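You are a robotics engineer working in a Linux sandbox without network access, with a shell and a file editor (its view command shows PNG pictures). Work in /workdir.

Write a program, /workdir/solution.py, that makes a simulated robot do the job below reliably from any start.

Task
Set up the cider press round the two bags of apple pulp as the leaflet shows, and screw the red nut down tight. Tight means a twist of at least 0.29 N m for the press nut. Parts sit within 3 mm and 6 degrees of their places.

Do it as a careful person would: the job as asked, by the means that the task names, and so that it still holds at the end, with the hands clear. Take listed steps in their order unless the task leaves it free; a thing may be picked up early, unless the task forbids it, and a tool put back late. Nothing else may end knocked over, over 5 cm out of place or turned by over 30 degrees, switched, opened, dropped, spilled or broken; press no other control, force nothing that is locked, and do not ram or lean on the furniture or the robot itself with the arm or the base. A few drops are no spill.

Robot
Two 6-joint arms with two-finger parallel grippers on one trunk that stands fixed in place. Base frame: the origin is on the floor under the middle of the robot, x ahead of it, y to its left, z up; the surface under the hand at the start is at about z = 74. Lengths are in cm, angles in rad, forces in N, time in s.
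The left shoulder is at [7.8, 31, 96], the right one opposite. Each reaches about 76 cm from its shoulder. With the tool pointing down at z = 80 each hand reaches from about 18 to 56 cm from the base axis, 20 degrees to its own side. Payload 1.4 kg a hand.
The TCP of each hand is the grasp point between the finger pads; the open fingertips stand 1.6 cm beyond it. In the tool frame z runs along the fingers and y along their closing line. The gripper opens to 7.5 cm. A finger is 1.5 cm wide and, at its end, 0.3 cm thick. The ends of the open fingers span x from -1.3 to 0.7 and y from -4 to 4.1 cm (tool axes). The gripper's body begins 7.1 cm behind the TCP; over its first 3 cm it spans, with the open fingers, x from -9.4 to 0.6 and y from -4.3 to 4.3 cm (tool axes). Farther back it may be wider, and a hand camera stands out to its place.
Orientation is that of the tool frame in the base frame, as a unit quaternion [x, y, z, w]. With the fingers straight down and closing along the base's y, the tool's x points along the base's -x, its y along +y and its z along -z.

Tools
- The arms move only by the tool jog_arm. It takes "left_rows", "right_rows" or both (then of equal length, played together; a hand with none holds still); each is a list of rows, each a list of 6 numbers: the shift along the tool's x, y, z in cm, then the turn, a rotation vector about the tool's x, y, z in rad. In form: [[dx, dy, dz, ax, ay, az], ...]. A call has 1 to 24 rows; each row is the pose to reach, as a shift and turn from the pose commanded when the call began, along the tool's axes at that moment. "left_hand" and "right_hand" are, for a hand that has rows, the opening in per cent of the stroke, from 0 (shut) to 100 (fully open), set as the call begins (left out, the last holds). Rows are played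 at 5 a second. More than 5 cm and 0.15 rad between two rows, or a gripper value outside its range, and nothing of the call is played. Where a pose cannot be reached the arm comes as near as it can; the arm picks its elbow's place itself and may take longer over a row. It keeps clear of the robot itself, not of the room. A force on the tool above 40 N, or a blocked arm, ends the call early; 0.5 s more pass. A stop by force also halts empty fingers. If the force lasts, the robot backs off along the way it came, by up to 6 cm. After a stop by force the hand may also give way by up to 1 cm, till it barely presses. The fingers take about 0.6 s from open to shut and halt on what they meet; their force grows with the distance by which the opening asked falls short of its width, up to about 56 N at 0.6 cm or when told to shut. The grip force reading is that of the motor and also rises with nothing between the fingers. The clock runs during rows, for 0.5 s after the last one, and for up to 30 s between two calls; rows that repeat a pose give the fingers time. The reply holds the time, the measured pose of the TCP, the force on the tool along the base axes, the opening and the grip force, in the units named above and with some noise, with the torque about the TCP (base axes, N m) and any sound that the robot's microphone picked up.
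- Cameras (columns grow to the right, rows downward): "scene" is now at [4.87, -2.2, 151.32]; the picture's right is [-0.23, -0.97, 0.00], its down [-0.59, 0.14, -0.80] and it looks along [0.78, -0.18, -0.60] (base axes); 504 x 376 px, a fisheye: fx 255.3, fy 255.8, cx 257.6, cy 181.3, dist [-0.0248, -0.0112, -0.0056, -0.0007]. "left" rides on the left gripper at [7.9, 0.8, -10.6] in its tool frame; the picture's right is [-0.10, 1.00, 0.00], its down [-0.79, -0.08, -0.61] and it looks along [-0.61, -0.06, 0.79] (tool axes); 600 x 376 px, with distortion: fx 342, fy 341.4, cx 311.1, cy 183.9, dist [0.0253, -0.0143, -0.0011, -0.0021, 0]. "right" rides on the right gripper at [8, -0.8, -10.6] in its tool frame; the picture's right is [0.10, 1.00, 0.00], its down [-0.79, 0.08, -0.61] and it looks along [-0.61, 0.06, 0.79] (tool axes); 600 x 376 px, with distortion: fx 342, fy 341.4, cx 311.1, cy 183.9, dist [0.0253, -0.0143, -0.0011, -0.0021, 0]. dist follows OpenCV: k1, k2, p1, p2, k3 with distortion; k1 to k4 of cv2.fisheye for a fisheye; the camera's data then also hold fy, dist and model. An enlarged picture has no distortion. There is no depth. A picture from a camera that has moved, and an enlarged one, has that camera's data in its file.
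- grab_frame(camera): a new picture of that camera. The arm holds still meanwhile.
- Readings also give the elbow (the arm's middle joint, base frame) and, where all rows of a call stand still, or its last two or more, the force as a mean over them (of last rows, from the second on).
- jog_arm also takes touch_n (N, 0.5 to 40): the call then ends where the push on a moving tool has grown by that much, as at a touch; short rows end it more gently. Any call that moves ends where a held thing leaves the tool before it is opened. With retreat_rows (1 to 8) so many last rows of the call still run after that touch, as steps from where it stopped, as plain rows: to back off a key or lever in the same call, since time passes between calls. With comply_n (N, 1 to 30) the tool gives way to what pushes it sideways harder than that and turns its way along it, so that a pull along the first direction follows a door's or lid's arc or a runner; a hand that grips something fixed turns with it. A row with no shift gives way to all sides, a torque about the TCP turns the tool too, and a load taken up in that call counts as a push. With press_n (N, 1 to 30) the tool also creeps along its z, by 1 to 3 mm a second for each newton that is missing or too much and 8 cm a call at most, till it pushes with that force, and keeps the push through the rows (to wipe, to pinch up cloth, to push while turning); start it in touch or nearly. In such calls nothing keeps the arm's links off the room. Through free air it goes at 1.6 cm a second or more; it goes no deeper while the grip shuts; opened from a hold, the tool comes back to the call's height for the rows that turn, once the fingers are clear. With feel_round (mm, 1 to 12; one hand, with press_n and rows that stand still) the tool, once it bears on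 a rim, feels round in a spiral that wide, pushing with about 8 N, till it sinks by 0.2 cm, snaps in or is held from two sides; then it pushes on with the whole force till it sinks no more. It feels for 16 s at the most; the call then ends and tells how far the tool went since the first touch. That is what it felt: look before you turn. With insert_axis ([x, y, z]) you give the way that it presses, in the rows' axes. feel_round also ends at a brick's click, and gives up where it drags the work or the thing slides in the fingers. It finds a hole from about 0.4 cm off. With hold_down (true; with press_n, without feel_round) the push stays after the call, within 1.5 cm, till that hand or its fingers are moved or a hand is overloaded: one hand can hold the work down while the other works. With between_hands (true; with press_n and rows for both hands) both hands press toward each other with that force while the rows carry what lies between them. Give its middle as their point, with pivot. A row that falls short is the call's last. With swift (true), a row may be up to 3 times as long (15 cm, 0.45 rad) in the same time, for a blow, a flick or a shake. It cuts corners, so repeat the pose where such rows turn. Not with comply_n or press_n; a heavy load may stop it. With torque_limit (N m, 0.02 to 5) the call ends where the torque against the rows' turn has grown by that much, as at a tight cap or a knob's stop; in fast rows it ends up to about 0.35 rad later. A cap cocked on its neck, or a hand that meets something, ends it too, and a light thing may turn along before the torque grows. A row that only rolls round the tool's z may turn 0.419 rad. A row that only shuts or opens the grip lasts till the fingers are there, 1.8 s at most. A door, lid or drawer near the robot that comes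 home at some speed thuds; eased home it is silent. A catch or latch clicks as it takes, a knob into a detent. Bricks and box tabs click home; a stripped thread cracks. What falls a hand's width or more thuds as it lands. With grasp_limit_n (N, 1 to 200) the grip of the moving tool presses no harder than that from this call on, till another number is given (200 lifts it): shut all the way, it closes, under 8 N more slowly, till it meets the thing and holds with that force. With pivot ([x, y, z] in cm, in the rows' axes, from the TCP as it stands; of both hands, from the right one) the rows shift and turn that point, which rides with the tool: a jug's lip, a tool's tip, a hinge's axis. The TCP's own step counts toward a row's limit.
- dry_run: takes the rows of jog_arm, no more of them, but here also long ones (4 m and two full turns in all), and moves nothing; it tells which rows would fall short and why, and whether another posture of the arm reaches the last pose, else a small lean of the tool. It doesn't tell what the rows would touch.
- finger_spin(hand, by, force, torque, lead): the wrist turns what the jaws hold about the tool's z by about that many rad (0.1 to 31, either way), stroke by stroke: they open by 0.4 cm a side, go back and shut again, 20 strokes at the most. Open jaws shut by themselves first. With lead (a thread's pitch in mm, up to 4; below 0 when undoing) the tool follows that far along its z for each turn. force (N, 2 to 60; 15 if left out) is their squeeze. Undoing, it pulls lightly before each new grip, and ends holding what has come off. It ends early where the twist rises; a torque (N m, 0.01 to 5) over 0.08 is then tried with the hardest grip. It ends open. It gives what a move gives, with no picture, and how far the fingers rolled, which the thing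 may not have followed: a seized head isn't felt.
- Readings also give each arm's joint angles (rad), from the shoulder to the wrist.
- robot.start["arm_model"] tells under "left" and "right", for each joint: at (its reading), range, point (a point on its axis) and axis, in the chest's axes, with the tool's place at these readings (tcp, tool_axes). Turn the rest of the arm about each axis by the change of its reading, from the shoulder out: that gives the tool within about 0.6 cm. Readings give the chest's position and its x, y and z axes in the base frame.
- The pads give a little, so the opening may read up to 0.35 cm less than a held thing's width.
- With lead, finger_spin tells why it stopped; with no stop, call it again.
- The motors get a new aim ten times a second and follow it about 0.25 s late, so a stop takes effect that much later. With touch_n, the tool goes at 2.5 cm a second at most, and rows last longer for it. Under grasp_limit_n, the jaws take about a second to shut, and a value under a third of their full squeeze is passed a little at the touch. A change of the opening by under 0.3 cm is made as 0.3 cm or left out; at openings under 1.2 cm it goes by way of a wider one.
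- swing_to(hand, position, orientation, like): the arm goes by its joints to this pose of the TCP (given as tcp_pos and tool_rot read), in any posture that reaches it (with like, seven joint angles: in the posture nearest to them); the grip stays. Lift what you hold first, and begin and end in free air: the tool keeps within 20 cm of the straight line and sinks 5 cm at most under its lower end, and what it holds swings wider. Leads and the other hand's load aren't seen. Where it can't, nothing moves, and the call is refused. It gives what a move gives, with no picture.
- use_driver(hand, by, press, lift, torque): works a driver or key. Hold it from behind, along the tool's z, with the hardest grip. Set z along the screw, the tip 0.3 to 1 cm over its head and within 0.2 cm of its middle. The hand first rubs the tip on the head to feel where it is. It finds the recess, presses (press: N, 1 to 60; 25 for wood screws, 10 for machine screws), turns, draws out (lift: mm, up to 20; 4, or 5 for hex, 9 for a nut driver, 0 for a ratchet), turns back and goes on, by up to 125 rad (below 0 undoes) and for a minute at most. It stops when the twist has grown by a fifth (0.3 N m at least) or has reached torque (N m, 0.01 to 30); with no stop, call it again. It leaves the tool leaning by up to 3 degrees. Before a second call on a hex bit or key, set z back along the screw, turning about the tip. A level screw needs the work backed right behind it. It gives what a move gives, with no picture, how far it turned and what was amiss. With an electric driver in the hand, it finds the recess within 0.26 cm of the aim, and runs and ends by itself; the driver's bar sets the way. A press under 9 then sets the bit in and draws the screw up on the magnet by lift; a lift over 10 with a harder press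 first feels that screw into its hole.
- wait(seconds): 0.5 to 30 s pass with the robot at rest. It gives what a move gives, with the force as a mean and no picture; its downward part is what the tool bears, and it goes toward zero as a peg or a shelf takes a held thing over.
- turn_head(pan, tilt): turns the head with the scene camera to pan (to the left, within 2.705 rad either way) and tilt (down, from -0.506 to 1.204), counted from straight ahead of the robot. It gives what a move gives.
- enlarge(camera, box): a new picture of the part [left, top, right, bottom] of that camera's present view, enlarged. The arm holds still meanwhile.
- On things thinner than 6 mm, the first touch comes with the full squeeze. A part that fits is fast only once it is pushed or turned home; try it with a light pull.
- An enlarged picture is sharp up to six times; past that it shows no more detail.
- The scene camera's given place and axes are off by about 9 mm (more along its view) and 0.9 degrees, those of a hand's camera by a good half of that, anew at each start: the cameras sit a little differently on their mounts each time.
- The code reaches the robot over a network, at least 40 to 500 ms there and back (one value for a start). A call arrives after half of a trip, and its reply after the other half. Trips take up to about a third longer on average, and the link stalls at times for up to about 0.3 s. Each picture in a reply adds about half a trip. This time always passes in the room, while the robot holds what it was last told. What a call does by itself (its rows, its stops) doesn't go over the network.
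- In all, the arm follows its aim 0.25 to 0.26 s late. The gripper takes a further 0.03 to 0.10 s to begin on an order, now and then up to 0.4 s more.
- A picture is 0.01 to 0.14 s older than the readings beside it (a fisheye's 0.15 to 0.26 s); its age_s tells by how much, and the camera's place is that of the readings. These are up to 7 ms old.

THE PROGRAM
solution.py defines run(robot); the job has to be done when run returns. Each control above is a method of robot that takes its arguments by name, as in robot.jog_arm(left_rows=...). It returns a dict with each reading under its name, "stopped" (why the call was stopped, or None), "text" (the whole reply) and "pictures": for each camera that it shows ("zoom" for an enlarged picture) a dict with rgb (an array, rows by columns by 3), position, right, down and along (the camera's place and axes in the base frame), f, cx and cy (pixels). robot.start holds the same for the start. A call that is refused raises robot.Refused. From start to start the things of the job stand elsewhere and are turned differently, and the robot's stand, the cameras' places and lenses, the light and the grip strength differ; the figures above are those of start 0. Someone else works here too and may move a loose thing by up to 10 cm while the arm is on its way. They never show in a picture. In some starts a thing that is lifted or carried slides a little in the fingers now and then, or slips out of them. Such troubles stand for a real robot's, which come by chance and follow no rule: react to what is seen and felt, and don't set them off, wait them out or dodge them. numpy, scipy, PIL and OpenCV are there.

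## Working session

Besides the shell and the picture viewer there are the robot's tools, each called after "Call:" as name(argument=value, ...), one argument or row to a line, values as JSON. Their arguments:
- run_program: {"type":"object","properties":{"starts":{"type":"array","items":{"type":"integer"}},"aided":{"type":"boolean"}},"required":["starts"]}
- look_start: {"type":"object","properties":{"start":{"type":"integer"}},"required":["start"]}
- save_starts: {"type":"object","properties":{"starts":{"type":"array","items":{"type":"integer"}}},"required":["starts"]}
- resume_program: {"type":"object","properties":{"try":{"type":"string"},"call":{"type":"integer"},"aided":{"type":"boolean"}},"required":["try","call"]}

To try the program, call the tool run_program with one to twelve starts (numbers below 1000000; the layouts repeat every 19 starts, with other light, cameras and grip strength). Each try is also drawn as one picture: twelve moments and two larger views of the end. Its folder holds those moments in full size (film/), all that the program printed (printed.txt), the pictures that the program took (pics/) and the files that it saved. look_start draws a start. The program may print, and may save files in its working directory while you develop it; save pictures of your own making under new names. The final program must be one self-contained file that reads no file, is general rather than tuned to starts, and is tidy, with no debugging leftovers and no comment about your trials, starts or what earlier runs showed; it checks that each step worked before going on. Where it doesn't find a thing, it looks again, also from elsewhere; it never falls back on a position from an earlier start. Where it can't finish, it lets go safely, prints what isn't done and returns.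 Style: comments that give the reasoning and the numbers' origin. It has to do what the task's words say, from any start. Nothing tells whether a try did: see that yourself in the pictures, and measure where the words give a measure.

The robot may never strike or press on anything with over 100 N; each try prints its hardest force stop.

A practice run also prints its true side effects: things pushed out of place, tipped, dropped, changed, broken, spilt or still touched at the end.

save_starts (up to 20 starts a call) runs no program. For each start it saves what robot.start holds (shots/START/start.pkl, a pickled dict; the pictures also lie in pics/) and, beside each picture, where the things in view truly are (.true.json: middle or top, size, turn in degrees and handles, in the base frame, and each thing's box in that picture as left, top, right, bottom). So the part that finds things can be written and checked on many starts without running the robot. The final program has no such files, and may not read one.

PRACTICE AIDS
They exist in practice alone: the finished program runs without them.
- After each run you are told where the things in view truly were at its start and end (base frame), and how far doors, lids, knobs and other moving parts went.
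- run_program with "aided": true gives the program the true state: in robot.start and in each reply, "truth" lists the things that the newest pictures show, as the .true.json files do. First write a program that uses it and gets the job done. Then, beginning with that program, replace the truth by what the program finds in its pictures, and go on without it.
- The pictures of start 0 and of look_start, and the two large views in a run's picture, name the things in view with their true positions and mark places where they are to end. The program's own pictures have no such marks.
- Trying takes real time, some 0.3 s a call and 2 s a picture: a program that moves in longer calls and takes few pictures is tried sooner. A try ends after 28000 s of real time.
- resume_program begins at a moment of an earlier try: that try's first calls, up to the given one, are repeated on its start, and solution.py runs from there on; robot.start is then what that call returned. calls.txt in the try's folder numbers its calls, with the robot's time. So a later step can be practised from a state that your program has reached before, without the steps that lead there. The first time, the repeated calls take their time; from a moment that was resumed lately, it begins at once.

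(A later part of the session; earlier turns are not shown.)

```bash
cd /workdir; cat src/f_plan.py
```

```text
# --------------------------------------------------------------------------
# Planning: which hand takes a part how, and by which way it goes
# --------------------------------------------------------------------------

FAR = 3.0       # clearances beyond this are all as good
GAPE = 1.5      # by how much the fingers open wider than what they are to take
LET_GO = 0.7    # and than what they let go of, at the least
LEVEL = 0.15        # the fingers point down at least this much (the sine), or the hand would lie on the table
AWKWARD = 10    # the cost from which a plan leaves hardly any room for errors
RANDOM = np.random.default_rng(0)   # one stream for all plans, so that a second try goes another way
# The plate on which the arms stand juts out over the table.
BASE_PLATE = Node(np.eye(4), shape=Shape().box((-20, -40, 70), (15, 40, 85), edges=None).finish(120))


def clearance(arm, T, width, bodies, load=None, shy=()):
    """For each tool pose, the least gap between the bodies and the arm with its load.

    shy: bodies that are less well known or topple at a touch; narrow gaps to them count as half as wide.
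    """
    balls = gripper_balls(arm.side, np.broadcast_to(width, len(T)))
    carried = apply(T @ load.T, load.kind.points) if load else np.zeros((len(T), 0, 3))
    elbow, forearm, wrist, motor = np.moveaxis(arm_points(arm.side, inverse(arm.side, T)), 1, 0)
    links = np.stack([wrist, motor] + [forearm + k * (elbow - forearm) for k in (0, 0.15, 0.3, 0.5)], 1)
    points = np.concatenate([apply(T, balls[..., :3]), carried, links], 1).reshape(-1, 3)
    radii = np.tile(np.r_[balls[0, :, 3], np.zeros(carried.shape[1]), np.full(6, 4.5)], len(T))
    # Only the fingertips may come close to the table, as trays have rims and holders.
    gaps = points[:, 2] - radii - TABLE - np.where(radii > 0.45, 1.6, 0)
    for body in bodies:
        corners = apply(body.world, body.shape.corners)
        for group, radius in ((radii <= 1, 1), (radii > 1, 4.5)):
            near = in_box(points, corners.min(0) - FAR - radius, corners.max(0) + FAR + radius)
            near = near[group[near]]
            found = body.shape.distance(apply(inv(body.world), points[near]), FAR + radius)
            found -= radii[near]
            gaps[near] = np.minimum(gaps[near], found - (body in shy) * (found / 2).clip(0, 0.8))
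    # The camera on its stalk can also meet the arm's own forearm.
    camera = T[:, :3] @ np.r_[CAMERA_MIDDLE * [1, arm.side, 1], 1]
    own = np.linalg.norm(links[:, 2:] - camera[:, None], axis=-1).min(1) - 7.5
    return np.minimum(np.minimum(gaps.reshape(len(T), -1).min(1), 3 * own), FAR)


def backed_off(T, distance):
    """The tool drawn back, half along its fingers and half upward."""
    return pose(T[..., :3, :3], T[..., :3, 3] + distance * unit(EZ - T[..., :3, 2]))


def raised(T, height):
    return shift(z=height) @ T


def stand_off(kind):
    """How far back the fingertips are well clear of a part that they are to take."""
    return 5.5 if kind in (BAG, STAVE) else 4.5


class Grips:
    """Ways in which one arm may hold a part: the tool's poses on it, the widths, and what each costs so far.

    askew: whether the fingers close askew on it.
    """

    def __init__(self, arm, T, widths, costs, askew=False):
        good = np.flatnonzero(np.isfinite(costs))
        good = good[np.argsort(costs[good])]
        self.arm, self.T, self.widths, self.costs, self.askew = arm, T[good], widths[good], costs[good], askew

    def plus(self, costs):
        return Grips(self.arm, self.T, self.widths, self.costs + costs, self.askew)

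    def only(self, index):
        return Grips(self.arm, self.T[index], self.widths[index], self.costs[index], self.askew)

    def few(self, count=14):
        """The cheapest of each attitude."""
        attitudes = np.rint(self.T[:, :3, 1:3].reshape(-1, 6) * 8) + 0.0
        return self.only(np.sort(np.unique(attitudes, axis=0, return_index=True)[1])[:count])

    @property
    def cost(self):
        return self.costs.min(initial=np.inf)


def all_grips(arm, kind):
    return Grips(arm, kind.grips, kind.widths, kind.costs)


def present_grip(arm):
    return Grips(arm, inv(arm.held.T)[None], np.array([arm.width]), np.zeros(1))


def strain(arm, ways, widths):
    """The cost of ways (lists of tool poses) for the joints: they like room, and a tool that hangs down."""
    room = arm.leeway(ways, np.reshape(widths, (-1, 1))).min(1)
    lean = np.degrees(np.arccos(-ways[:, 0, 2, 2].clip(-1, 1)))
    cost = 6 * np.maximum(0.3 - room, 0) + 200 * np.maximum(0.05 - room, 0) + (lean / 45) ** 2
    for T in arm.shunned:
        distance, angle = gap(T, ways[:, 0])
        cost += 4 * np.exp(-(distance / 3) ** 2 - (angle / 0.4) ** 2)
    return np.where(room > 0, cost, np.inf)


def rate(arm, ways, widths, bodies, graze=0.0, target=None):
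    """The cost of each way with the gaps that it leaves; infinite where it can't be gone."""
    cost = strain(arm, ways, widths) if len(ways) else np.zeros(0)
    shy = [body for body in bodies if body.kind is STAVE and body.parent is None and body is not target]
    reached = np.flatnonzero(np.isfinite(cost))
    for first in range(0, len(reached), 200):       # in lots, to spare the memory
        lot = reached[first:first + 200]
        free = clearance(arm, ways[lot].reshape(-1, 4, 4), widths[lot].repeat(ways.shape[1]), bodies, shy=shy)
        free = free.reshape(len(lot), -1).min(1)
        cost[lot] += np.where(free + graze > (-0.3 if arm.held else -0.1),
                              3 * np.maximum(0.8 - free, 0) + 30 * np.maximum(0.1 - graze - free, 0), np.inf)
    return cost


def pick_costs(grips, thing, bodies):
    """The cost of taking a thing where it lies, by each of the grips."""
    T = thing.world @ grips.T
    cost, down = np.full(len(T), np.inf), T[:, 2, 2] < -LEVEL
    if down.any():
        ways = [backed_off(T[down], k * stand_off(thing.kind)) for k in (0, 0.25, 0.6, 1)] + [raised(T[down], 3)]
        openings = np.minimum(grips.widths[down] + GAPE, STROKE)
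        cost[down] = rate(grips.arm, np.stack(ways, 1), openings, bodies, target=thing)
    return cost


def pad_share(kind, square, widths, moves):
    """How much of the worse pad meets its face of the part, when it is moved from where it lies square on it."""
    spots = apply(moves, PAD_SPOTS - PAD)
    closing = moves[:, None, :3, 1] / moves[:, None, 1, 1:2]
    met = [apply(square, spots + closing * (side * widths[:, None, None] / 2 - spots[..., 1:2])) for side in (-1, 1)]
    return (kind.shape.distance(np.reshape(met, (-1, 3)), 0.2) < 0.05).reshape(2, len(moves), -1).mean(2).min(0)


def skewed_grips(arm, thing, bodies):
    """Fingers that close askew turn the part, or hold it by two edges; that serves where nothing else reaches.

    Such grips are bred from the square ones: round by round, the best are changed at random, by less and less.
    """
    kind = thing.kind
    k = np.flatnonzero((thing.world @ kind.grips)[:, 2, 2] < 0)
    rows = np.zeros((len(k), 6))
    for scale in (1, 0.7, 0.5, 0.35, 0.25, 0.15, 0.1):
        parents = RANDOM.integers(len(k), size=2500)
        k, rows = k[parents], rows[parents] + scale * RANDOM.normal(size=(2500, 6)) * [0.5, 0, 0.5, 0.35, 0.1, 0.35]
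        square, moves = kind.grips[k] @ shift(*PAD), from_row(rows)
        skews, shares = np.arccos(moves[:, 1, 1].clip(0.3, 1)), pad_share(kind, square, kind.widths[k], moves)
        grips, widths = square @ moves @ shift(*-PAD), kind.widths[k] / np.cos(skews) + np.tan(skews)
        costs, T, openings = 10 * skews ** 2 + 1.5 / (shares + 0.02), thing.world @ grips, np.minimum(widths + GAPE, STROKE)
        margins = np.min([15 * arm.leeway(T, openings), clearance(arm, T, openings, bodies), 20 * (-LEVEL - T[:, 2, 2]) + 0.5], 0)
        best = np.argsort(costs + 8 * np.maximum(0.8 - margins, 0))[:100]
        k, rows = k[best], rows[best]
    # Beyond some 45 degrees, the part would squirt out.
    grips = Grips(arm, grips[best], widths[best], np.where((shares > 0.2) & (skews < 0.85), costs, np.inf)[best], True)
    return grips.plus(pick_costs(grips, thing, bodies))


def way_to(place, T):
    """The tool's poses on the way into a place and out again; T is its pose in the place's frame."""
    way_in = [place.world @ shift(*offset) @ T for offset in place.way_in]
    seated = place.world @ shift(z=place.drop) @ T
    halves = [(a + b) / 2 for a, b in zip(way_in, way_in[1:] + [seated])]
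    return np.stack([seated] + way_in + halves + [backed_off(seated, k * stand_off(place.kind)) for k in (0.4, 1)], -3)


def put_costs(grips, place, bodies):
    """The cost of setting a part into a place, for each of the turns that will do and each grip."""
    T = place.turns[:, None] @ grips.T
    down = (place.world @ T)[..., 2, 2] < -LEVEL
    costs = np.full(down.shape, np.inf)
    if down.any():
        # A round part has the same few poses over and over; each is rated once.
        widths = np.broadcast_to(grips.widths, down.shape)[down]
        _, first, same = np.unique(np.c_[T[down].reshape(-1, 16), widths].round(3) + 0.0, axis=0,
                                   return_index=True, return_inverse=True)
        costs[down] = rate(grips.arm, way_to(place, T[down][first]), widths[first] + LET_GO, bodies,
                           place.graze)[same.ravel()]
    return costs


def resting_place(bench, thing, holds, onward=None):
    """A bare spot to which one of the holds can bring a thing, and from which an onward grip can take it.

    Returns the cost, that hold and the place. A held thing is laid on its side if it can't well be stood up.
    """
    best, ground = (np.inf, None, None), bench.ground()
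    for rest in thing.kind.rests[:None if holds[0].arm.held else 1]:
        if best[0] > 2 * AWKWARD:
            best = min(best, best_spot(bench, thing, ground.spots(thing, *rest), holds, onward), key=lambda option: option[0])
    return best


def best_spot(bench, thing, spots, holds, onward):
    """Spots are first ranked by the joints' strain alone, which is quick."""
    kind, bodies = thing.kind, bench.obstacles(thing)
    spots = spots[RANDOM.permutation(len(spots))[:900]]
    holds, onward = [grips.few() for grips in holds], [grips.few() for grips in onward or []]
    turns = kind.alike[::1 + len(kind.alike) // 7]

    def rough(options):
        best = np.full(len(spots), np.inf)
        for grips in options:
            T = (turns[:, None] @ grips.T).reshape(-1, 4, 4)
            for grip, width, cost in zip(T, *np.tile([grips.widths, grips.costs], len(turns))):
                if len(spots) and (spots[0] @ grip)[2, 2] < -LEVEL:
                    ways = np.stack([spots @ grip, raised(spots @ grip, 4)], 1)
                    best = np.minimum(best, cost + strain(grips.arm, ways, width + GAPE))
        return best

    # A spot hard by other things would leave no room for the hand.
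    points = apply(spots, kind.points[::4])
    room = np.min([body.shape.distance(apply(inv(body.world), points.reshape(-1, 3)), 6.0) for body in bodies],
                  axis=0).reshape(points.shape[:2]).min(1)
    estimates = rough(holds) + (rough(onward) if onward else 0) + np.where(room > 1, 0.4 * (6 - room), np.inf)
    best = np.inf, None, None
    for count, k in enumerate(np.argsort(estimates)[:120]):
        if not np.isfinite(estimates[k]) or (count > 15 and best[0] < estimates[k] + 3):
            break
        place = Place(kind, spots[k], ((0, 0, 2.6), (0, 0, 0.9)))
        hold = min((grips.plus(put_costs(grips, place, bodies).min(0)) for grips in holds), key=lambda g: g.cost)
        cost = hold.cost + 0.4 * (6 - room[k])
        if onward and cost < best[0]:
            cost += min(grips.plus(pick_costs(grips, Node(spots[k] @ turn, kind=kind), bodies)).cost
                        for grips in onward for turn in turns)
        if cost < best[0]:
            best = cost, hold, place
    return best


def plan(bench, place, things):
    """How to get one of the things into a place, or nearer to that: the cost, the thing, its grips, and where it goes."""
    bodies = bench.obstacles()
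    held = [arm for arm in bench.arms if arm.held]
    onward = [grips.plus(put_costs(grips, place, bench.obstacles(*things[:len(things) == 1])).min(0))
              for grips in (all_grips(arm, place.kind) for arm in bench.arms)]
    if held:
        grips = present_grip(held[0])
        direct = [(held[0].held, grips.plus(put_costs(grips, place, bodies).min(0)))]
    else:
        direct = [(thing, grips.plus(pick_costs(grips, thing, bodies)))
                  for thing in things for grips in onward]
    thing, grips = min(direct, key=lambda option: option[1].cost)
    best = grips.cost, thing, grips, place
    if best[0] < AWKWARD:
        return best
    # If one hand can't do it in one go, or only barely, the part is set down on the way and taken anew.
    holds = {thing: [present_grip(held[0])] if held else
             [grips.plus(pick_costs(grips, thing, bodies)) for grips in (all_grips(arm, place.kind) for arm in bench.arms)]
             for thing in things}
    for thing in sorted(holds, key=lambda thing: min(grips.cost for grips in holds[thing]))[:2]:
        if any(len(grips.T) for grips in holds[thing]):
            cost, grips, spot = resting_place(bench, thing, holds[thing], onward)
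            if cost + 1 < best[0]:
                best = cost + 1, thing, grips, spot
    # Where it goes from a skewed grip is planned once it is seen how it hangs in the fingers.
    for thing, arm in itertools.product(things if not held and best[0] > 2 * AWKWARD else [], bench.arms):
        grips = skewed_grips(arm, thing, bodies)
        if grips.cost + 2 * AWKWARD < best[0]:
            best = grips.cost + 2 * AWKWARD, thing, grips, None
    return best


def way_up(arm, q, width, bodies):
    """Joint angles that lead straight up from these until the hand and its load are in the clear."""
    heights = np.arange(0, 12.1, 1.0)
    T = np.array([raised(arm.errors.true_pose(q), height) for height in heights])
    path, room = arm.errors.joints_for(T), clearance(arm, T, width, bodies, arm.held)
    barred = (room < min(room[0] - 0.1, 0.4)) | (slack(arm.side, path, width) < min(slack(arm.side, q, width) - 0.01, 0.05))
    merit = np.where(np.cumsum(barred) > 0, -np.inf, np.minimum(room, 2.2) - 0.07 * heights)
    return np.r_[[q], path[1:merit.argmax() + 1]]


def find_path(arm, start, goal, width, bodies):
    """Joint angles that lead from start to goal: a tree grows from each, over random poses, until they meet."""
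    end_poses = arm.errors.true_pose(np.array([start, goal]))
    end_room = clearance(arm, end_poses, width, bodies, arm.held)
    least_slack = min(slack(arm.side, np.array([start, goal]), width).min() - 0.01, 0.05)

    def free(q):
        # Fast moves stray by a centimetre, hence the margin; less will do near the slow ends.
        T = arm.errors.true_pose(q)
        distance, angle = gap(T[:, None], end_poses)
        needed = (end_room - 0.15 + 0.15 * (distance + 8 * angle)).min(1).clip(max=margin)
        return (clearance(arm, T, width, bodies, arm.held) > needed) & (slack(arm.side, q, width) > least_slack)

    def length(a, b):
        return np.linalg.norm((a - b) * [40, 40, 30, 18, 18, 10], axis=-1)     # each joint's usual lever

    def passable(a, b):
        count = int(length(a, b) / 1.3) + 2
        q = a + np.outer(np.arange(1, count) / count, b - a)
        return free(q[(count - 2) % 6 // 2::6]).all() and free(q).all()

    def shortened(route):
        if len(route) < 3:
            return route
        last = next(k for k in range(len(route) - 1, 0, -1) if k == 1 or passable(route[0], route[k]))
        return route[:1] + shortened(route[last:])

    for margin, count in ((1.8, 80), (1.2, 250), (0.6, 500)):
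        if passable(start, goal):
            return np.array([goal])
        T = arm.errors.true_pose(start + np.outer(RANDOM.uniform(-0.3, 1.3, count).clip(0, 1), goal - start))
        wander = RANDOM.normal(size=(count, 6)) * [6, 6, 3, 0.2, 0.2, 0.3] * np.linspace(0.1, 2 / margin, count)[:, None]
        T = pose(rot(wander[:, 3:]) @ T[:, :3, :3], T[:, :3, 3] + wander[:, :3] + np.outer(RANDOM.uniform(0, 13, count), EZ))
        upward = np.array([raised(end, height) for height in (3, 6, 9, 12) for end in end_poses])
        nodes = arm.errors.joints_for(np.r_[upward, T])
        nodes = nodes[slack(arm.side, nodes, width) > 0.05]
        trees = [[start]], [[goal]]     # each holds the routes from its root
        for node in nodes[free(nodes)] if len(nodes) else []:
            joined = []
            for tree in trees:
                nearest = sorted(tree, key=lambda route: length(route[-1], node))[:2]
                route = next((route for route in nearest if passable(route[-1], node)), None)
                if route:
                    tree.append(route + [node])
                    joined.append(route)
            if len(joined) == 2:
                return np.array(shortened(joined[0] + [node] + joined[1][::-1])[1:])
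    raise Trouble(f"no free way for the {arm.name} arm")
```

```bash
cd /workdir; sed -n 1,135p src/b_view.py
```

```text
# --------------------------------------------------------------------------
# Pictures, and fitting shapes to the edges in them
# --------------------------------------------------------------------------

DIRECTIONS = 12     # edge directions told apart in the coarse search, 15 degrees each


def camera_pose(picture):
    axes = np.array([picture["right"], picture["down"], picture["along"]]).T
    return pose(Rotation.from_matrix(axes).as_matrix(), picture["position"])


def sample(image, uv):
    """Bilinear values of an image at pixel places of any shape."""
    places = uv.reshape(-1, 2).astype(np.float32)
    padded = np.resize(places, (len(places) // 1000 + 1, 1000, 2))   # remap limits each side's length
    values = cv2.remap(image, padded, None, cv2.INTER_LINEAR, borderMode=cv2.BORDER_REPLICATE)
    return values.reshape((-1,) + image.shape[2:])[:len(places)].reshape(uv.shape[:-1] + image.shape[2:])


class View:
    """A picture freed of distortion, with its edges, taken by the camera at a node."""

    def __init__(self, picture, camera):
        self.camera = camera
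        self.f = np.array([picture["f"], picture.get("fy", picture["f"])])
        self.centre = np.array([picture["cx"], picture["cy"]])
        rgb = picture["rgb"]
        if picture.get("model") == "radial":
            K = np.array([[self.f[0], 0, self.centre[0]], [0, self.f[1], self.centre[1]], [0, 0, 1]])
            maps = cv2.initUndistortRectifyMap(K, np.array(picture["dist"]), None, K,
                                               rgb.shape[1::-1], cv2.CV_32FC1)
            rgb = cv2.remap(rgb, *maps, cv2.INTER_CUBIC, borderMode=cv2.BORDER_REPLICATE)
        self.rgb, self.size = rgb, np.array(rgb.shape[1::-1])
        self.smooth = cv2.GaussianBlur(rgb.astype(np.float32), (0, 0), 0.9)
        self._find_edges()

    def _find_edges(self):
        # The root of the brightness evens out edges in light and in shadow. Colour
        # differences count double: they tell things apart, where shadows change only brightness.
        r, g, b = np.moveaxis(np.sqrt(self.smooth + 10), 2, 0)
        self.channels = np.dstack([(r + g + b) / 3, (r - b), (r + b) / 2 - g])
        self.dx = cv2.Scharr(self.channels, cv2.CV_32F, 1, 0) / 32
        self.dy = cv2.Scharr(self.channels, cv2.CV_32F, 0, 1) / 32
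        xx, yy, xy = dot(self.dx, self.dx), dot(self.dy, self.dy), dot(self.dx, self.dy)
        xx, yy, xy = (cv2.GaussianBlur(m, (0, 0), 0.7) for m in (xx, yy, xy))
        strength = np.sqrt(np.hypot(xx - yy, 2 * xy))
        angle = np.arctan2(2 * xy, xx - yy) / 2
        # Most of a picture is plain, so its lower quartile of gradients measures the grain.
        self.floor = max(0.05, 3.0 * float(np.percentile(strength, 25)))
        grid = np.dstack(np.meshgrid(*(np.arange(n, dtype=np.float32) for n in self.size)))
        step = np.dstack([np.cos(angle), np.sin(angle)])
        # On a mottled surface, such as the bags' cloth, an edge has to stand out from the mottling.
        mottling = cv2.medianBlur((40 * np.minimum(strength / self.floor, 1.5)).astype(np.uint8), 15) / 40
        ridge = strength > self.floor * np.maximum(1, 2.3 * mottling)
        for side in (-1, 1):
            ridge &= strength >= cv2.remap(strength, grid + side * step, None, cv2.INTER_LINEAR)
        self.ridge, self.angle = ridge, angle

    def distances(self):
        """For each edge direction, every pixel's distance to the nearest such edge, in quarter pixels."""
        maps = []
        for k in range(DIRECTIONS):
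            alike = np.cos(2 * (self.angle - k * np.pi / DIRECTIONS)) > np.cos(2 * rad(17))
            distance = cv2.distanceTransform((~(self.ridge & alike)).astype(np.uint8), cv2.DIST_L2, 3)
            maps.append(np.rint(4 * np.minimum(distance, 63)).astype(np.uint8))
        return np.array(maps).ravel()

    def colours(self):
        """Coarse colour masks. They are taken relative to the table's wood, which cancels a colour cast."""
        r, g, b = np.moveaxis(np.log(self.smooth + 8), 2, 0)
        brown = (r - b > 0.35) & (r - 2 * g + b < 0.25) & (g > 4.2)
        r, g, b = (c - np.median(c[brown] if brown.any() else c) for c in (r, g, b))
        warmth, redness = r - b, r - 2 * g + b
        wood, light = (warmth > -0.33) & (redness < 0.3), (warmth > -0.72) | (g > 0.6)
        masks = dict(red=redness > 0.35, wood=wood, table=(np.abs(warmth) < 0.33) & (np.abs(redness) < 0.22),
                     oak=wood | ((warmth > -0.56) & (g > 0.35)),      # its tops are often overexposed
                     pale=light & (warmth < 0.15) & (g > -0.9), cloth=light & (warmth < -0.15) & (g > -1.2),
                     grey=(warmth < -0.35) & (g < 0.4))
        return {name: mask.ravel() for name, mask in masks.items()}

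    def without(self, claimed):
        """The same view, less the edges that are explained already."""
        rest = copy.copy(self)
        rest.ridge = self.ridge & (claimed == 0)
        vars(rest).pop("distances", None)
        return rest

    def pixel(self, uv):
        u, v = ((uv[..., k] + 0.5).astype(np.int32).clip(0, self.size[k] - 1) for k in (0, 1))
        return v * int(self.size[0]) + u

    def edge_distance(self, uv, normals):
        k = np.rint(np.arctan2(normals[..., 1], normals[..., 0]) * DIRECTIONS / np.pi).astype(int)
        return self.distances.take(k % DIRECTIONS * self.size.prod() + self.pixel(uv)).astype(np.float32) / 4

    def in_picture(self, p):
        """The pixels of points that are given in the camera's frame."""
        depth = np.maximum(p[..., 2], 0.5)
        return np.stack([p[..., k] / depth * float(self.f[k]) + float(self.centre[k]) for k in (0, 1)], -1)

    def project(self, points):
        return self.in_picture(apply(inv(self.camera.world), points))

    def rays(self, uv):
        xy = (uv - self.centre) / self.f
        return np.concatenate([xy, np.ones_like(xy[..., :1])], -1) @ self.camera.world[:3, :3].T

    def on_level(self, uv, z):
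        """Where the sight lines through these pixels meet the level z."""
        eye, rays = self.camera.world[:3, 3], self.rays(uv)
        return eye + rays * ((z - eye[2]) / rays[..., 2:])

    def inside(self, uv, margin=3):
        return ((uv > margin) & (uv < self.size - 1 - margin)).all(-1)

    def first_hit(self, rays, bodies):
        """For each ray, how far it gets, and which of the bodies stops it (-1: none)."""
        eye = self.camera.world[:3, 3]
        hits = [np.full(len(rays), 1e9)]
        for body in bodies:
            local = inv(body.world)
            hits.append(body.shape.entry(local[:3, :3] @ eye + local[:3, 3], rays @ local[:3, :3].T))
        return np.min(hits, axis=0), np.argmin(hits, axis=0) - 1


class Outline:
    """The edge samples of one body that show in one view."""

    def __init__(self, view, body, blockers, clip=True):
        self.view, self.body, self.blockers = view, body, blockers
```

```bash
cd /workdir; sed -n 255,390p src/d_survey.py; cat exp/st.py; cat exp/ed.py; cat exp/dbg.py
```

```text
            others = [body for body in self.known if body is not node]
            if self.fallen or node.kind is STAVE:
                best_turn(view, node, others, self.prior(node), self.turns)
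            land(view, node, level_under(view, node, others), others * self.fallen)
            # One view tells the distance only by what the part stands on; a fallen one may lie on a rim or a holder.
            sight = node.T[:3, :3].T @ unit(node.T[:3, 3] - view.camera.world[:3, 3])
            lean, depth = (5, 0.8) if self.fallen else (0.3, 0.2)
            node.doubt = np.c_[spread((0.15, 0.15, 0.05), (lean, lean, 4), node.T), depth * np.r_[sight, 0, 0, 0]]
        return found


def face_pan(view, pan, others):
    """The ten slots look alike, so only the tab and the spout tell which way the pan faces."""
    start, counts = pan.T, []
    for T in ring(36):
        pan.T = start @ T
        outline = Outline(view, pan, list(others) + [pan])
        counts.append((outline.found() & (np.abs(PAN.shape.edges[outline.index, 1]) > 11.4)).sum())
    counts[0] += 3      # a draw leaves it as it was
    pan.T = start @ ring(36)[np.argmax(counts)]


def find_pan(view, pan, others, level_camera):
    """Moves the pan, with what is in it, to the largest red patch; tells whether its outline fits there."""
    red = view.colours["red"].reshape(view.size[::-1]).astype(np.uint8)
    count, labels, stats, _ = cv2.connectedComponentsWithStats(cv2.morphologyEx(red, cv2.MORPH_CLOSE, np.ones((15, 15))))
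    if count < 2:
        return False
    uv = np.argwhere(labels == 1 + stats[1:, cv2.CC_STAT_AREA].argmax())[::7, ::-1]
    ground = view.on_level(uv.astype(float), TABLE + 4.5)[:, :2]
    middle = (ground.min(0) + ground.max(0)) / 2
    poses = scan(view, PAN, PAN.all_round([(np.eye(4), 36)]), middle + [[-7], [7]], TABLE, 1)
    if not poses:
        return False
    pan.T = poses[0]
    bodies = list(others) + [pan]
    # With the camera not yet levelled, the pan seems tilted, and nearer or farther than it is.
    sight = pan.T[:3, :3].T @ unit(pan.T[:3, 3] - view.camera.world[:3, 3])
    loose = np.c_[spread((0.3, 0.3, 0), (1, 1, 3)), 1.5 * np.r_[sight, 0, 0, 0]]
    prior = loose if level_camera else spread((0.3, 0.3, 0), (0, 0, 3))
    fits = []
    for turn in rad([0, -12, 12]):
        pan.T = poses[0] @ flat(yaw=turn)
        for scale in (1, 0.3):
            search([Outline(view, pan, bodies)], pan, scale * prior)
        outline = Outline(view, pan, bodies)
        refine([outline], {pan: prior})
        fits.append((agreement([outline])[0], pan.T))
    pan.T = max(fits, key=lambda fit: fit[0])[1]
    face_pan(view, pan, others)
    outline = Outline(view, pan, bodies)
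    refine([outline], {pan: prior})
    if agreement([outline])[0] < 0.55:
        return False
    if level_camera:
        eye = view.camera.T[:3, 3]
        upright = pose(rot(np.cross(pan.T[:3, 2], EZ)))
        C = shift(*eye) @ upright @ shift(*-eye)
        C = shift(z=TABLE - (C @ pan.T)[2, 3]) @ C
        view.camera.T, pan.T = C @ view.camera.T, C @ pan.T
    return True


def find_fence(view, pan, things):
    """The foot of what stands behind the work, the leaflet above all, as a row of posts.

    It is whatever isn't wood and hangs together with the picture's upper edge.
    """
    other = (~view.colours["wood"]).reshape(view.size[::-1]).astype(np.uint8)
    other = cv2.morphologyEx(other, cv2.MORPH_CLOSE, np.ones((5, 5)))
    other[int(view.project(pan.T[None, :3, 3])[0, 1]):] = 0      # what is nearer than the pan doesn't count
    for thing in [pan] + things:    # the parts and the tray round them are no part of it
        for uv in view.project(apply(thing.world, thing.kind.points[::5])):
            cv2.circle(other, np.rint(uv).astype(int), 45, 0, -1)
    labels = cv2.connectedComponents(cv2.morphologyEx(other, cv2.MORPH_OPEN, np.ones((13, 13))))[1]
    uv = np.argwhere(np.isin(labels, labels[0]) & (labels > 0))[::3, ::-1]
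    feet, fence = view.on_level(uv.astype(float), TABLE), Shape()
    ys = np.arange(-75, 30, 3.0)
    xs = [feet[np.abs(feet[:, 1] - y) < 1.5, 0].min(initial=95) for y in ys]
    for x, y in zip(grey_opening(xs, 4), ys):       # brown drawings on the leaflet would leave notches
        fence.box((x, y - 1.5, TABLE), (x + 40, y + 1.5, TABLE + 8), edges=None)
        fence.box((x + 1.5, y - 1.5, TABLE), (x + 40, y + 1.5, TABLE + 27), edges=None)    # it leans back
    return Node(np.eye(4), shape=fence.finish(200))


def table_edge(view, pan, farthest):
    """The x of the table's front edge: the first line nearer than `farthest` that crosses the lane between the trays."""
    xs, ys = np.arange(farthest, farthest - 9, -0.1), pan.T[1, 3] + np.arange(-10, 10, 0.2)
    uv = view.project(np.stack(np.broadcast_arrays(xs[:, None], ys, TABLE), -1))
    lines = (view.edge_distance(uv, np.array([0.0, 1.0])) < 2.5).mean(1) > 0.7
    return xs[lines.argmax()] if lines.any() else farthest - 2


class Ground:
    """Where the table or a tray is bare, within an area that is known to be table."""

    CELL = 0.5

    def __init__(self, view, bodies, area):
        self.low = area[0]
        self.cells = np.dstack(np.meshgrid(*(np.arange(a, b, self.CELL) for a, b in area.T), indexing="ij"))
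        wood = cv2.medianBlur(view.colours["table"].reshape(view.size[::-1]).astype(np.uint8), 7).ravel() > 0
        # A tray's floor is plain; its rim and its holders show edges.
        smooth = cv2.dilate(view.ridge.astype(np.uint8), np.ones((7, 7))).ravel() == 0
        # The rim may show no edge but its outer one, which is seen up to 2 cm farther out than it is.
        smooth &= cv2.dilate(wood.astype(np.uint8).reshape(view.size[::-1]), np.ones((41, 41))).ravel() == 0
        self.bare = {}
        for level, mask in ((TRAY, smooth & ~view.colours["wood"]), (TABLE, wood)):
            points = self.points(level)
            uv = view.project(points)
            seen = view.inside(uv) & (view.first_hit(points - view.camera.world[:3, 3], bodies)[1] < 0)
            self.bare[level] = seen & mask[view.pixel(uv)]

    def points(self, level):
        return np.dstack([self.cells, np.full(self.cells.shape[:2], level)]).reshape(-1, 3)

    def spots(self, thing, rest, period):
        """The poses in which a thing would stand on bare ground with 0.6 cm to spare."""
        foot = apply(rest, thing.kind.points)[:, :2]
        foot = np.r_[foot[ConvexHull(foot).vertices], foot[::5] * 0.6, foot[::9]]
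        xy = self.cells[::2, ::2].reshape(-1, 2)
        # The ground that it covers now is bare too once it is lifted, unless it stands in a holder.
        own = thing.shape.distance(apply(inv(thing.world), self.points(TRAY + 1))) < 0.9
        own &= thing.parent is None and not thing.kind.sunk
        found = []
        for level, bare in self.bare.items():
            bare = (bare | (own & (level == TRAY))).reshape(self.cells.shape[:2])
            room = cv2.distanceTransform(np.pad(bare, 1).astype(np.uint8), cv2.DIST_L2, 5) * self.CELL
            for yaw in rad(np.arange(0, period, 15)):
                index = np.rint((xy[:, None] + foot @ rot(yaw * EZ)[:2, :2].T - self.low) / self.CELL).astype(int) + 1
                index = index.clip(0, np.array(room.shape) - 1)
                fits = xy[room[index[..., 0], index[..., 1]].min(1) > 0.6 + self.CELL / 2]
                found.append(pose(rot(yaw * EZ), np.c_[fits, np.full(len(fits), level)]) @ rest)
        return np.concatenate(found)
# offline: load a state of a run, with the last panorama before it
import glob,types,sys,os
for f in sorted(glob.glob('src/*.py'))+['dev.py']: exec(open(f).read())
import io,zlib
class _Robot: pass
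_Job=Job
_s=open('exp/dbg.py').read(); exec(_s[_s.index('def _load'):_s.index('_recover=')])
def state(path):
    job=_load(open(path,'rb').read(),None); b=job.bench; folder=os.path.dirname(path); call=int(path[-8:-4])
    L=[l.split() for l in open(folder+'/calls.txt') if l[0].isdigit()]; k=sum(l[3]=='enlarge' for l in L if int(l[0])<=call+14)//8-1
    if k>=0: b.view=View(run_pano(folder,k),b.eye); b.panorama=lambda:b.view
    return job,b
def why(b,p):
    t=b.loose(p.kind); B=b.obstacles(); G=[all_grips(a,p.kind) for a in b.arms]
    return 'NO[put %s pick %s]'%(np.round([g.plus(put_costs(g,p,B).min(0)).cost for g in G],1),[(x.T[:2,3].round(),np.round([g.plus(pick_costs(g,x,B)).cost for g in G],1),len(b.ground().spots(x,*x.kind.rests[0]))) for x in t])
def sub(f,a,b,n=1):
    f='src/'+[x for x in __import__('os').listdir('src') if x.startswith(f)][0] if len(f)==1 else f
    s=open(f).read(); assert s.count(a)>=1,(f,a); open(f,'w').write(s.replace(a,b) if n==0 else s.replace(a,b,n))
def cut(f,a,b,new):
    f='src/'+[x for x in __import__('os').listdir('src') if x.startswith(f)][0] if len(f)==1 else f
    s=open(f).read(); i=s.index(a); j=s.index(b,i+1) if b else len(s); open(f,'w').write(s[:i]+new+s[j:])
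import pickle, time, io, base64, zlib, traceback
np.set_printoptions(precision=2,suppress=True,linewidth=190)
_count=[0]; _calls=[0]; _log=open('log.txt','w'); _print=print
def print(*a,**k):
    _print(*a,**k,file=_log,flush=True)
    if a and isinstance(a[0],str) and a[0][:1].isupper(): _print(*a,**k)
_said=set(); _true={}; _job=[None]; _tl=open('truth.txt','w')
def _truth(things):
    import json; _tl.write(json.dumps([_calls[0],things])+'\n'); _tl.flush()
    pan=[t for t in things if t['name']=='press pan']
    if not pan or not _job[0]: return
    P=inv(flat(*pan[0]['centre'][:2],74,rad(pan[0]['yaw'])))
    for i,step in enumerate(_job[0].steps):
        for j,p in enumerate(step):
            for t in things:
                if p.thing and p.kind.name.split()[-1] in t['name'] or (p.thing and p.kind is CROSS and 'pan' not in t['name'] and t['size'][0]>10):
                    d=(inv(p.T)@P@np.r_[t['centre'],1])[:3]-[0,0,0.9*(p.kind is BOARD)]
                    if np.linalg.norm(d[:2])<1.5 and abs(d[2])<1.2: _true[i,j,p.kind.name]=(d,t['tilt'],(t['yaw']-pan[0]['yaw']-np.degrees(yaw_of(p.T))+90)%180-90)
class _Robot:
    def __init__(s,r): s.r=r; s.start=r.start; s.Refused=r.Refused
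    def __getattr__(s,n):
        f=getattr(s.r,n)
        def g(**k):
            _calls[0]+=1; r=f(**k)
            odd=[l for l in r['text'].splitlines() if not l.startswith(('left_','right_','chest','clock','head')) and 'joints allow' not in l]
            key=''.join(c for c in ' '.join(odd) if c.isalpha())
            if r.get('stopped') or 'out of reach' in r['text'] or key not in _said: print('  !! call',_calls[0],n,str(odd)[:300]); _said.add(key)
            if r.get('truth'): _truth(r['truth'])
            return r
        return g
def _draw(view,outlines,s=1.5):
    im=cv2.resize(view.rgb,None,fx=s,fy=s,interpolation=cv2.INTER_CUBIC)
    for o in outlines:
        if not len(o.index): continue
        for uv,n,f in zip(o.uv,o.normals,o.found()):
            p=(uv+0.5)*s-0.5; t=np.array([n[1],-n[0]])*1.2
            cv2.line(im,tuple(np.int32((p-t)*16)),tuple(np.int32((p+t)*16)),(0,255,0) if f else (0,0,255),1,cv2.LINE_AA,4)
    return im
def _note(self,arm,views,focus,share,rest,means,cov):
    _count[0]+=1; bodies=[self.pan]+self.things+arm.parts
    cv2.imwrite('L%03d.jpg'%_count[0],np.hstack([_draw(view,[Outline(view,b,bodies+arm.bulk()*(view.camera is self.eye)) for b in bodies],564/view.size[1]) for view in views])[...,::-1],[1,85])
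    k=[1,1,1,57.3,57.3,57.3]
    print('  L%d c%d t%.0f'%(_count[0],_calls[0],arm.reply['clock']),arm.name[0],'%.2f %.2f'%(share,rest),'hand',to_row(inv(means[arm.hand])@arm.hand.T)*k,*((focus.kind.name,to_row(inv(means[focus])@focus.T)*k,np.sqrt(np.diag(cov[focus]))[:3]) if focus else ()))
Bench.note=_note
_survey=Bench.survey
def _s(self):
    t=time.process_time()
    try: _survey(self)
    finally:
        _count[0]+=1; b=[self.pan]+self.things
        if self.view: cv2.imwrite('L%03d.jpg'%_count[0],_draw(self.view,[Outline(self.view,x,b) for x in b],1)[...,::-1],[1,85])
        print('  L%d c%d survey %d things %.0fs'%(_count[0],_calls[0],len(self.things),time.process_time()-t),'pan',self.pan.T[:2,3],'%.1f'%np.degrees(yaw_of(self.pan.T)),'weak',[(x.kind.name,x.world[:3,3].round(),round(x.quality,2)) for x in self.things if x.quality<SURE])
Bench.survey=_s
def _wrap(name,show):
    f=globals()[name]
    def g(*a,**k):
        r=f(*a,**k); show(r,*a); return r
    globals()[name]=g
_wrap('lower',lambda r,arm,target,end,entry,w=():print('   lower -> %.2f (end %.2f entry %.2f)'%(r,end,entry),arm.miss(target,foot_of(arm))*[1,1,1,57,57,57],arm.force))
_wrap('grasp',lambda r,bench,thing,g:print('   gripped %.2f of %.2f'%(g.arm.width,g.widths[0]),'lean %.0f'%(180-np.degrees(tilt_of(g.arm.hand.T))),to_row(r@g.T[0])*[1,1,1,57,57,57]))
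_wrap('put',lambda r,bench,arm,place:print('   rests',min((to_row(inv(place.world)@place.thing.world@t)*[1,1,1,57,57,57] for t in place.turns),key=lambda v:np.abs(v[3:]).sum())))
def _names():
    d={id(v):k for k,v in globals().items() if isinstance(v,(type,Kind,Shape,Node))}
    d.update({id(v.shape):k+'.shape' for k,v in globals().items() if isinstance(v,Kind)})
    d.update({id(v):'FINGER_SHAPES[%d]'%k for k,v in FINGER_SHAPES.items()}); return d
def _dump(job):
    names=_names()
    class P(pickle.Pickler):
        def persistent_id(s,o): return 'robot' if isinstance(o,_Robot) else 'None' if isinstance(o,View) else names.get(id(o))
    f=io.BytesIO(); R=[a.reply for a in job.bench.arms]
    for a in job.bench.arms: a.reply={k:v for k,v in a.reply.items() if k!='pictures'}
    P(f).dump(job); open('state%04d.bin'%_calls[0],'wb').write(zlib.compress(f.getvalue()))
def _load(data,robot):
    class U(pickle.Unpickler):
        def persistent_load(s,n): return robot if n=='robot' else eval(n,globals())
    job=U(io.BytesIO(zlib.decompress(data))).load(); job.bench.changed=True; return job
_recover=Job.recover
def _r(self):
    if not any(a.held for a in self.bench.arms) or 1: _dump(self); print('== recover',_calls[0])
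    return _recover(self)
Job.recover=_r
_persist=Job.persist
def _p(self,action,*a):
    _job[0]=self
    if not(a and a[0].thing):
        _dump(self); print('== state',_calls[0],action.__name__,a and a[0].kind.name,'real %.0f cpu %.0f'%(time.time()-_t0,time.process_time()))
    return _persist(self,action,*a)
Job.persist=_p; _t0=time.time(); _run=run; _STATE=None; _Job=Job
def run(robot):
    global Job
    robot=_Robot(robot)
    if _STATE:
        job=_load(base64.b64decode(_STATE),robot); _calls[0]=_CALL; _Job.__new__=lambda c,*a:job if a else object.__new__(c); _Job.__init__=lambda s,r:None
    try: _run(robot)
    except Exception: print('Crash',traceback.format_exc())
    if _true:
        try:
            robot.grab_frame(camera='scene'); b=_job[0].bench; b.survey()
        except Exception as e: print('Late',e)
        for k,v in _true.items(): print('true',k,*v)
        print('Off:',' '.join('%s%.2f'%(k[2][:2],np.linalg.norm(v[0][:2]))+('/%d,%d'%(v[1],v[2]) if (v[1]>3 or abs(v[2])>3 and k[2] not in 'hoop washer nut') else '') for k,v in _true.items() if k[2]!='stave' or np.linalg.norm(v[0])>0.2))
    print('End calls',_calls[0],'real %.0f cpu %.0f'%(time.time()-_t0,time.process_time()))
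```

```bash
cd /workdir; ls runs/029_start94 | head -20; ls runs/029_start94/pics | wc -l; grep -n "survey\|Trouble\|Giving" runs/029_start94/log.txt | cut -c1-260; sed -n 135,200p src/b_view.py; cat exp/fall.py
```

```text
L001.jpg
L002.jpg
L003.jpg
L004.jpg
L005.jpg
L006.jpg
L007.jpg
L008.jpg
L009.jpg
L010.jpg
L011.jpg
L012.jpg
L013.jpg
L014.jpg
L015.jpg
L016.jpg
L017.jpg
L018.jpg
L019.jpg
L020.jpg
514
4:  L1 c13 survey 20 things 223s pan [33.26 -7.48] -87.0 weak []
9:Trouble: the pan has been moved
11:  L5 c33 survey 20 things 5s pan [ 33.1  -13.29] -90.7 weak []
425:Trouble: no hand can bring a block to its place
427:  L116 c1015 survey 20 things 3s pan [ 33.1  -13.29] -90.6 weak []
428:Trouble: no hand can bring a block to its place
430:  L117 c1023 survey 20 things 3s pan [ 33.1  -13.29] -90.6 weak []
431:Trouble: no hand can bring a block to its place
433:  L118 c1031 survey 20 things 3s pan [ 33.1  -13.29] -90.7 weak []
434:Trouble: no hand can bring a block to its place
436:  L119 c1039 survey 20 things 3s pan [ 33.1  -13.29] -90.5 weak []
437:Trouble: no hand can bring a block to its place
438:Giving up: no hand can bring a block to its place
440:  L120 c1048 survey 20 things 3s pan [ 33.1  -13.29] -90.7 weak []
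        self.view, self.body, self.blockers = view, body, blockers
        self.index = np.arange(len(body.shape.edges))
        keep = self.update() & (view.inside(self.uv) | (not clip))
        if body.kind and body.kind.sunk:
            keep &= self.points[:, 2] > body.kind.sunk * (abs(body.world[2, 2]) > 0.9)
        if keep.any():
            # The solids have sharp edges, which stand 0.41 radii proud of rounded ones. The test
            # is made outside them, so that no edge hides behind its own faces.
            proud = 0.05 + 0.45 * np.minimum(body.shape.edges[:, 12:13], 1.0)
            rays = (self.points + proud * self.outward - view.camera.world[:3, 3])[keep]
            reach, _ = view.first_hit(rays, blockers)
            keep[keep] = reach > 1 - 0.1 / np.linalg.norm(rays, axis=1)
        self.index = self.index[keep]
        self.update()

    def update(self):
        """Projects the samples anew; returns which of them face the camera."""
        view, T, E = self.view, self.body.world, self.body.shape.edges[self.index]
        camera = view.camera.world
        axis = apply(T, E[:, :3])
        along, face_a, face_b = (E[:, k:k + 3] @ T[:3, :3].T for k in (3, 6, 9))
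        sight = unit(axis - camera[:3, 3])
        radius = E[:, 12:13]
        lean = radius[:, 0] / np.linalg.norm(axis - camera[:3, 3], axis=1)
        front_a, front_b = dot(face_a, sight) < -lean, dot(face_b, sight) < -lean
        self.silhouette = front_a != front_b
        middle, across = unit(face_a + face_b), np.cross(along, sight)
        side = unit(across) * np.sign(dot(across, middle))[:, None]
        self.outward = np.where(self.silhouette[:, None], side, middle)
        self.points = axis + radius * self.outward
        p = apply(inv(camera), self.points)
        depth = np.maximum(p[:, 2:], 1e-3)
        self.uv = p[:, :2] / depth * view.f + view.centre
        # slope: pixels moved for each cm that a point moves in the world
        self.slope = (camera[:3, :2].T - (p[:, :2] / depth)[..., None] * camera[:3, 2]) \
            * (view.f / depth)[..., None]
        tangent = unit(dot(self.slope, along[:, None]))
        self.normals = tangent[:, ::-1] * [1, -1]
        away = np.where(self.silhouette[:, None], side, face_b)
        self.normals *= np.where(dot(self.normals, dot(self.slope, away[:, None])) < 0, -1, 1)[:, None]
        self.shade = E[:, 14]
        seen = self.silhouette | (front_a & front_b & (E[:, 13] > 0))
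        return seen & (p[:, 2] > 2) & (np.linalg.norm(across, axis=1) > 0.25)

    def motion(self, node):
        """Pixels that each sample moves for a small shift and turn of a node, in its own axes."""
        sign = int(self.body.rides_on(node)) - int(self.view.camera.rides_on(node))
        T = node.world
        lever = np.cross((self.points - T[:3, 3])[:, None], self.slope)
        return sign * np.concatenate([self.slope @ T[:3, :3], lever @ T[:3, :3]], -1)

    def match(self, window):
        """The offset (px) along each normal to the best edge within about `window`, and its weight."""
        view = self.view
        steps = np.arange(-np.ceil(2 * window + 1), np.ceil(2 * window + 1) + 0.1, 0.5)
        uv = self.uv[:, None] + self.normals[:, None] * steps[:, None]
        dx, dy = sample(view.dx, uv), sample(view.dy, uv)
        nx, ny = self.normals[:, 0, None, None], self.normals[:, 1, None, None]
        rise = dx * nx + dy * ny
        across = np.linalg.norm(rise, axis=-1)
        along = np.linalg.norm(dx * ny - dy * nx, axis=-1)
        before, here, after = across[:, :-2], across[:, 1:-1], across[:, 2:]
        peak = (here >= before) & (here > after) & (here > view.floor) & (along[:, 1:-1] < 0.6 * here)
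        # Shade is judged in green, in which steel and the red pan differ most.
        peak &= (rise[:, 1:-1, 0] - rise[:, 1:-1, 2] * 2 / 3) * self.shade[:, None] <= 0
        merit = peak * here / (here + 3 * view.floor) * np.exp(-0.5 * (steps[1:-1] / window) ** 2)
exec(open('exp/st.py').read())
import re
np.set_printoptions(precision=2,suppress=True,linewidth=190)
def pano_at(folder,call):
    calls=[(int(l.split()[0]),l.split()[3]) for l in open(folder+'/calls.txt') if l[0].isdigit() and l.split()[3] in ('grab_frame','enlarge')]
    fs=sorted((f for f in glob.glob(folder+'/pics/*.png') if '/000_' not in f),key=lambda f:int(os.path.basename(f).split('_')[0]))
    for k in range(len(calls)-7):
        if calls[k][0]>=call and all(c[1]=='enlarge' for c in calls[k:k+8]) and calls[k+7][0]==calls[k][0]+7:
            return stitch([pic(f) for f in fs[k:k+8]],(-0.81,-0.41),(0.81,0.43))
if __name__=='__main__':
  for path in sys.argv[1:]:
    job=_load(open(path,'rb').read(),None); b=job.bench; folder=os.path.dirname(path); call=int(path[-8:-4])
    P=pano_at(folder,call); b.eye=b.eye or Node(camera_pose(P)); b.view=View(P,b.eye); b.panorama=lambda:b.view
    for a in b.arms:
        if a.held and a.width<a.held.kind.widths.min()-0.6: b.phantoms.append(a.held.world); b.forget(a.held); a.held=None
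    old=list(b.things); t=time.process_time()
    _F=Finder
    class Finder(_F):
        def accept(s,least,pl=lambda n:True):
            T=sorted(filter(pl,s.trials),key=lambda n:-n.quality)[:3]
            if len(old): print('  trials',s.fallen,[(n.kind.name,*n.T[:3,3].round(1).tolist(),round(np.degrees(tilt_of(n.T))),round(float(n.quality),2)) for n in T])
            return _F.accept(s,least,pl)
    b.survey(); Finder=_F
    print(path,len(b.things),'%.0fs'%(time.process_time()-t),[(n.kind.name,n.T[:3,3],round(np.degrees(tilt_of(n.T))),round(n.quality,2)) for n in b.things if n not in old and (old or n.quality<.6 or n.T[2,2]<.99)],flush=True)
    B=[b.pan]+b.things; cv2.imwrite('/tmp/f%s_%d.jpg'%(folder.split('start')[1],call),draw(b.view,[Outline(b.view,x,B) for x in B],1)[...,::-1])
```

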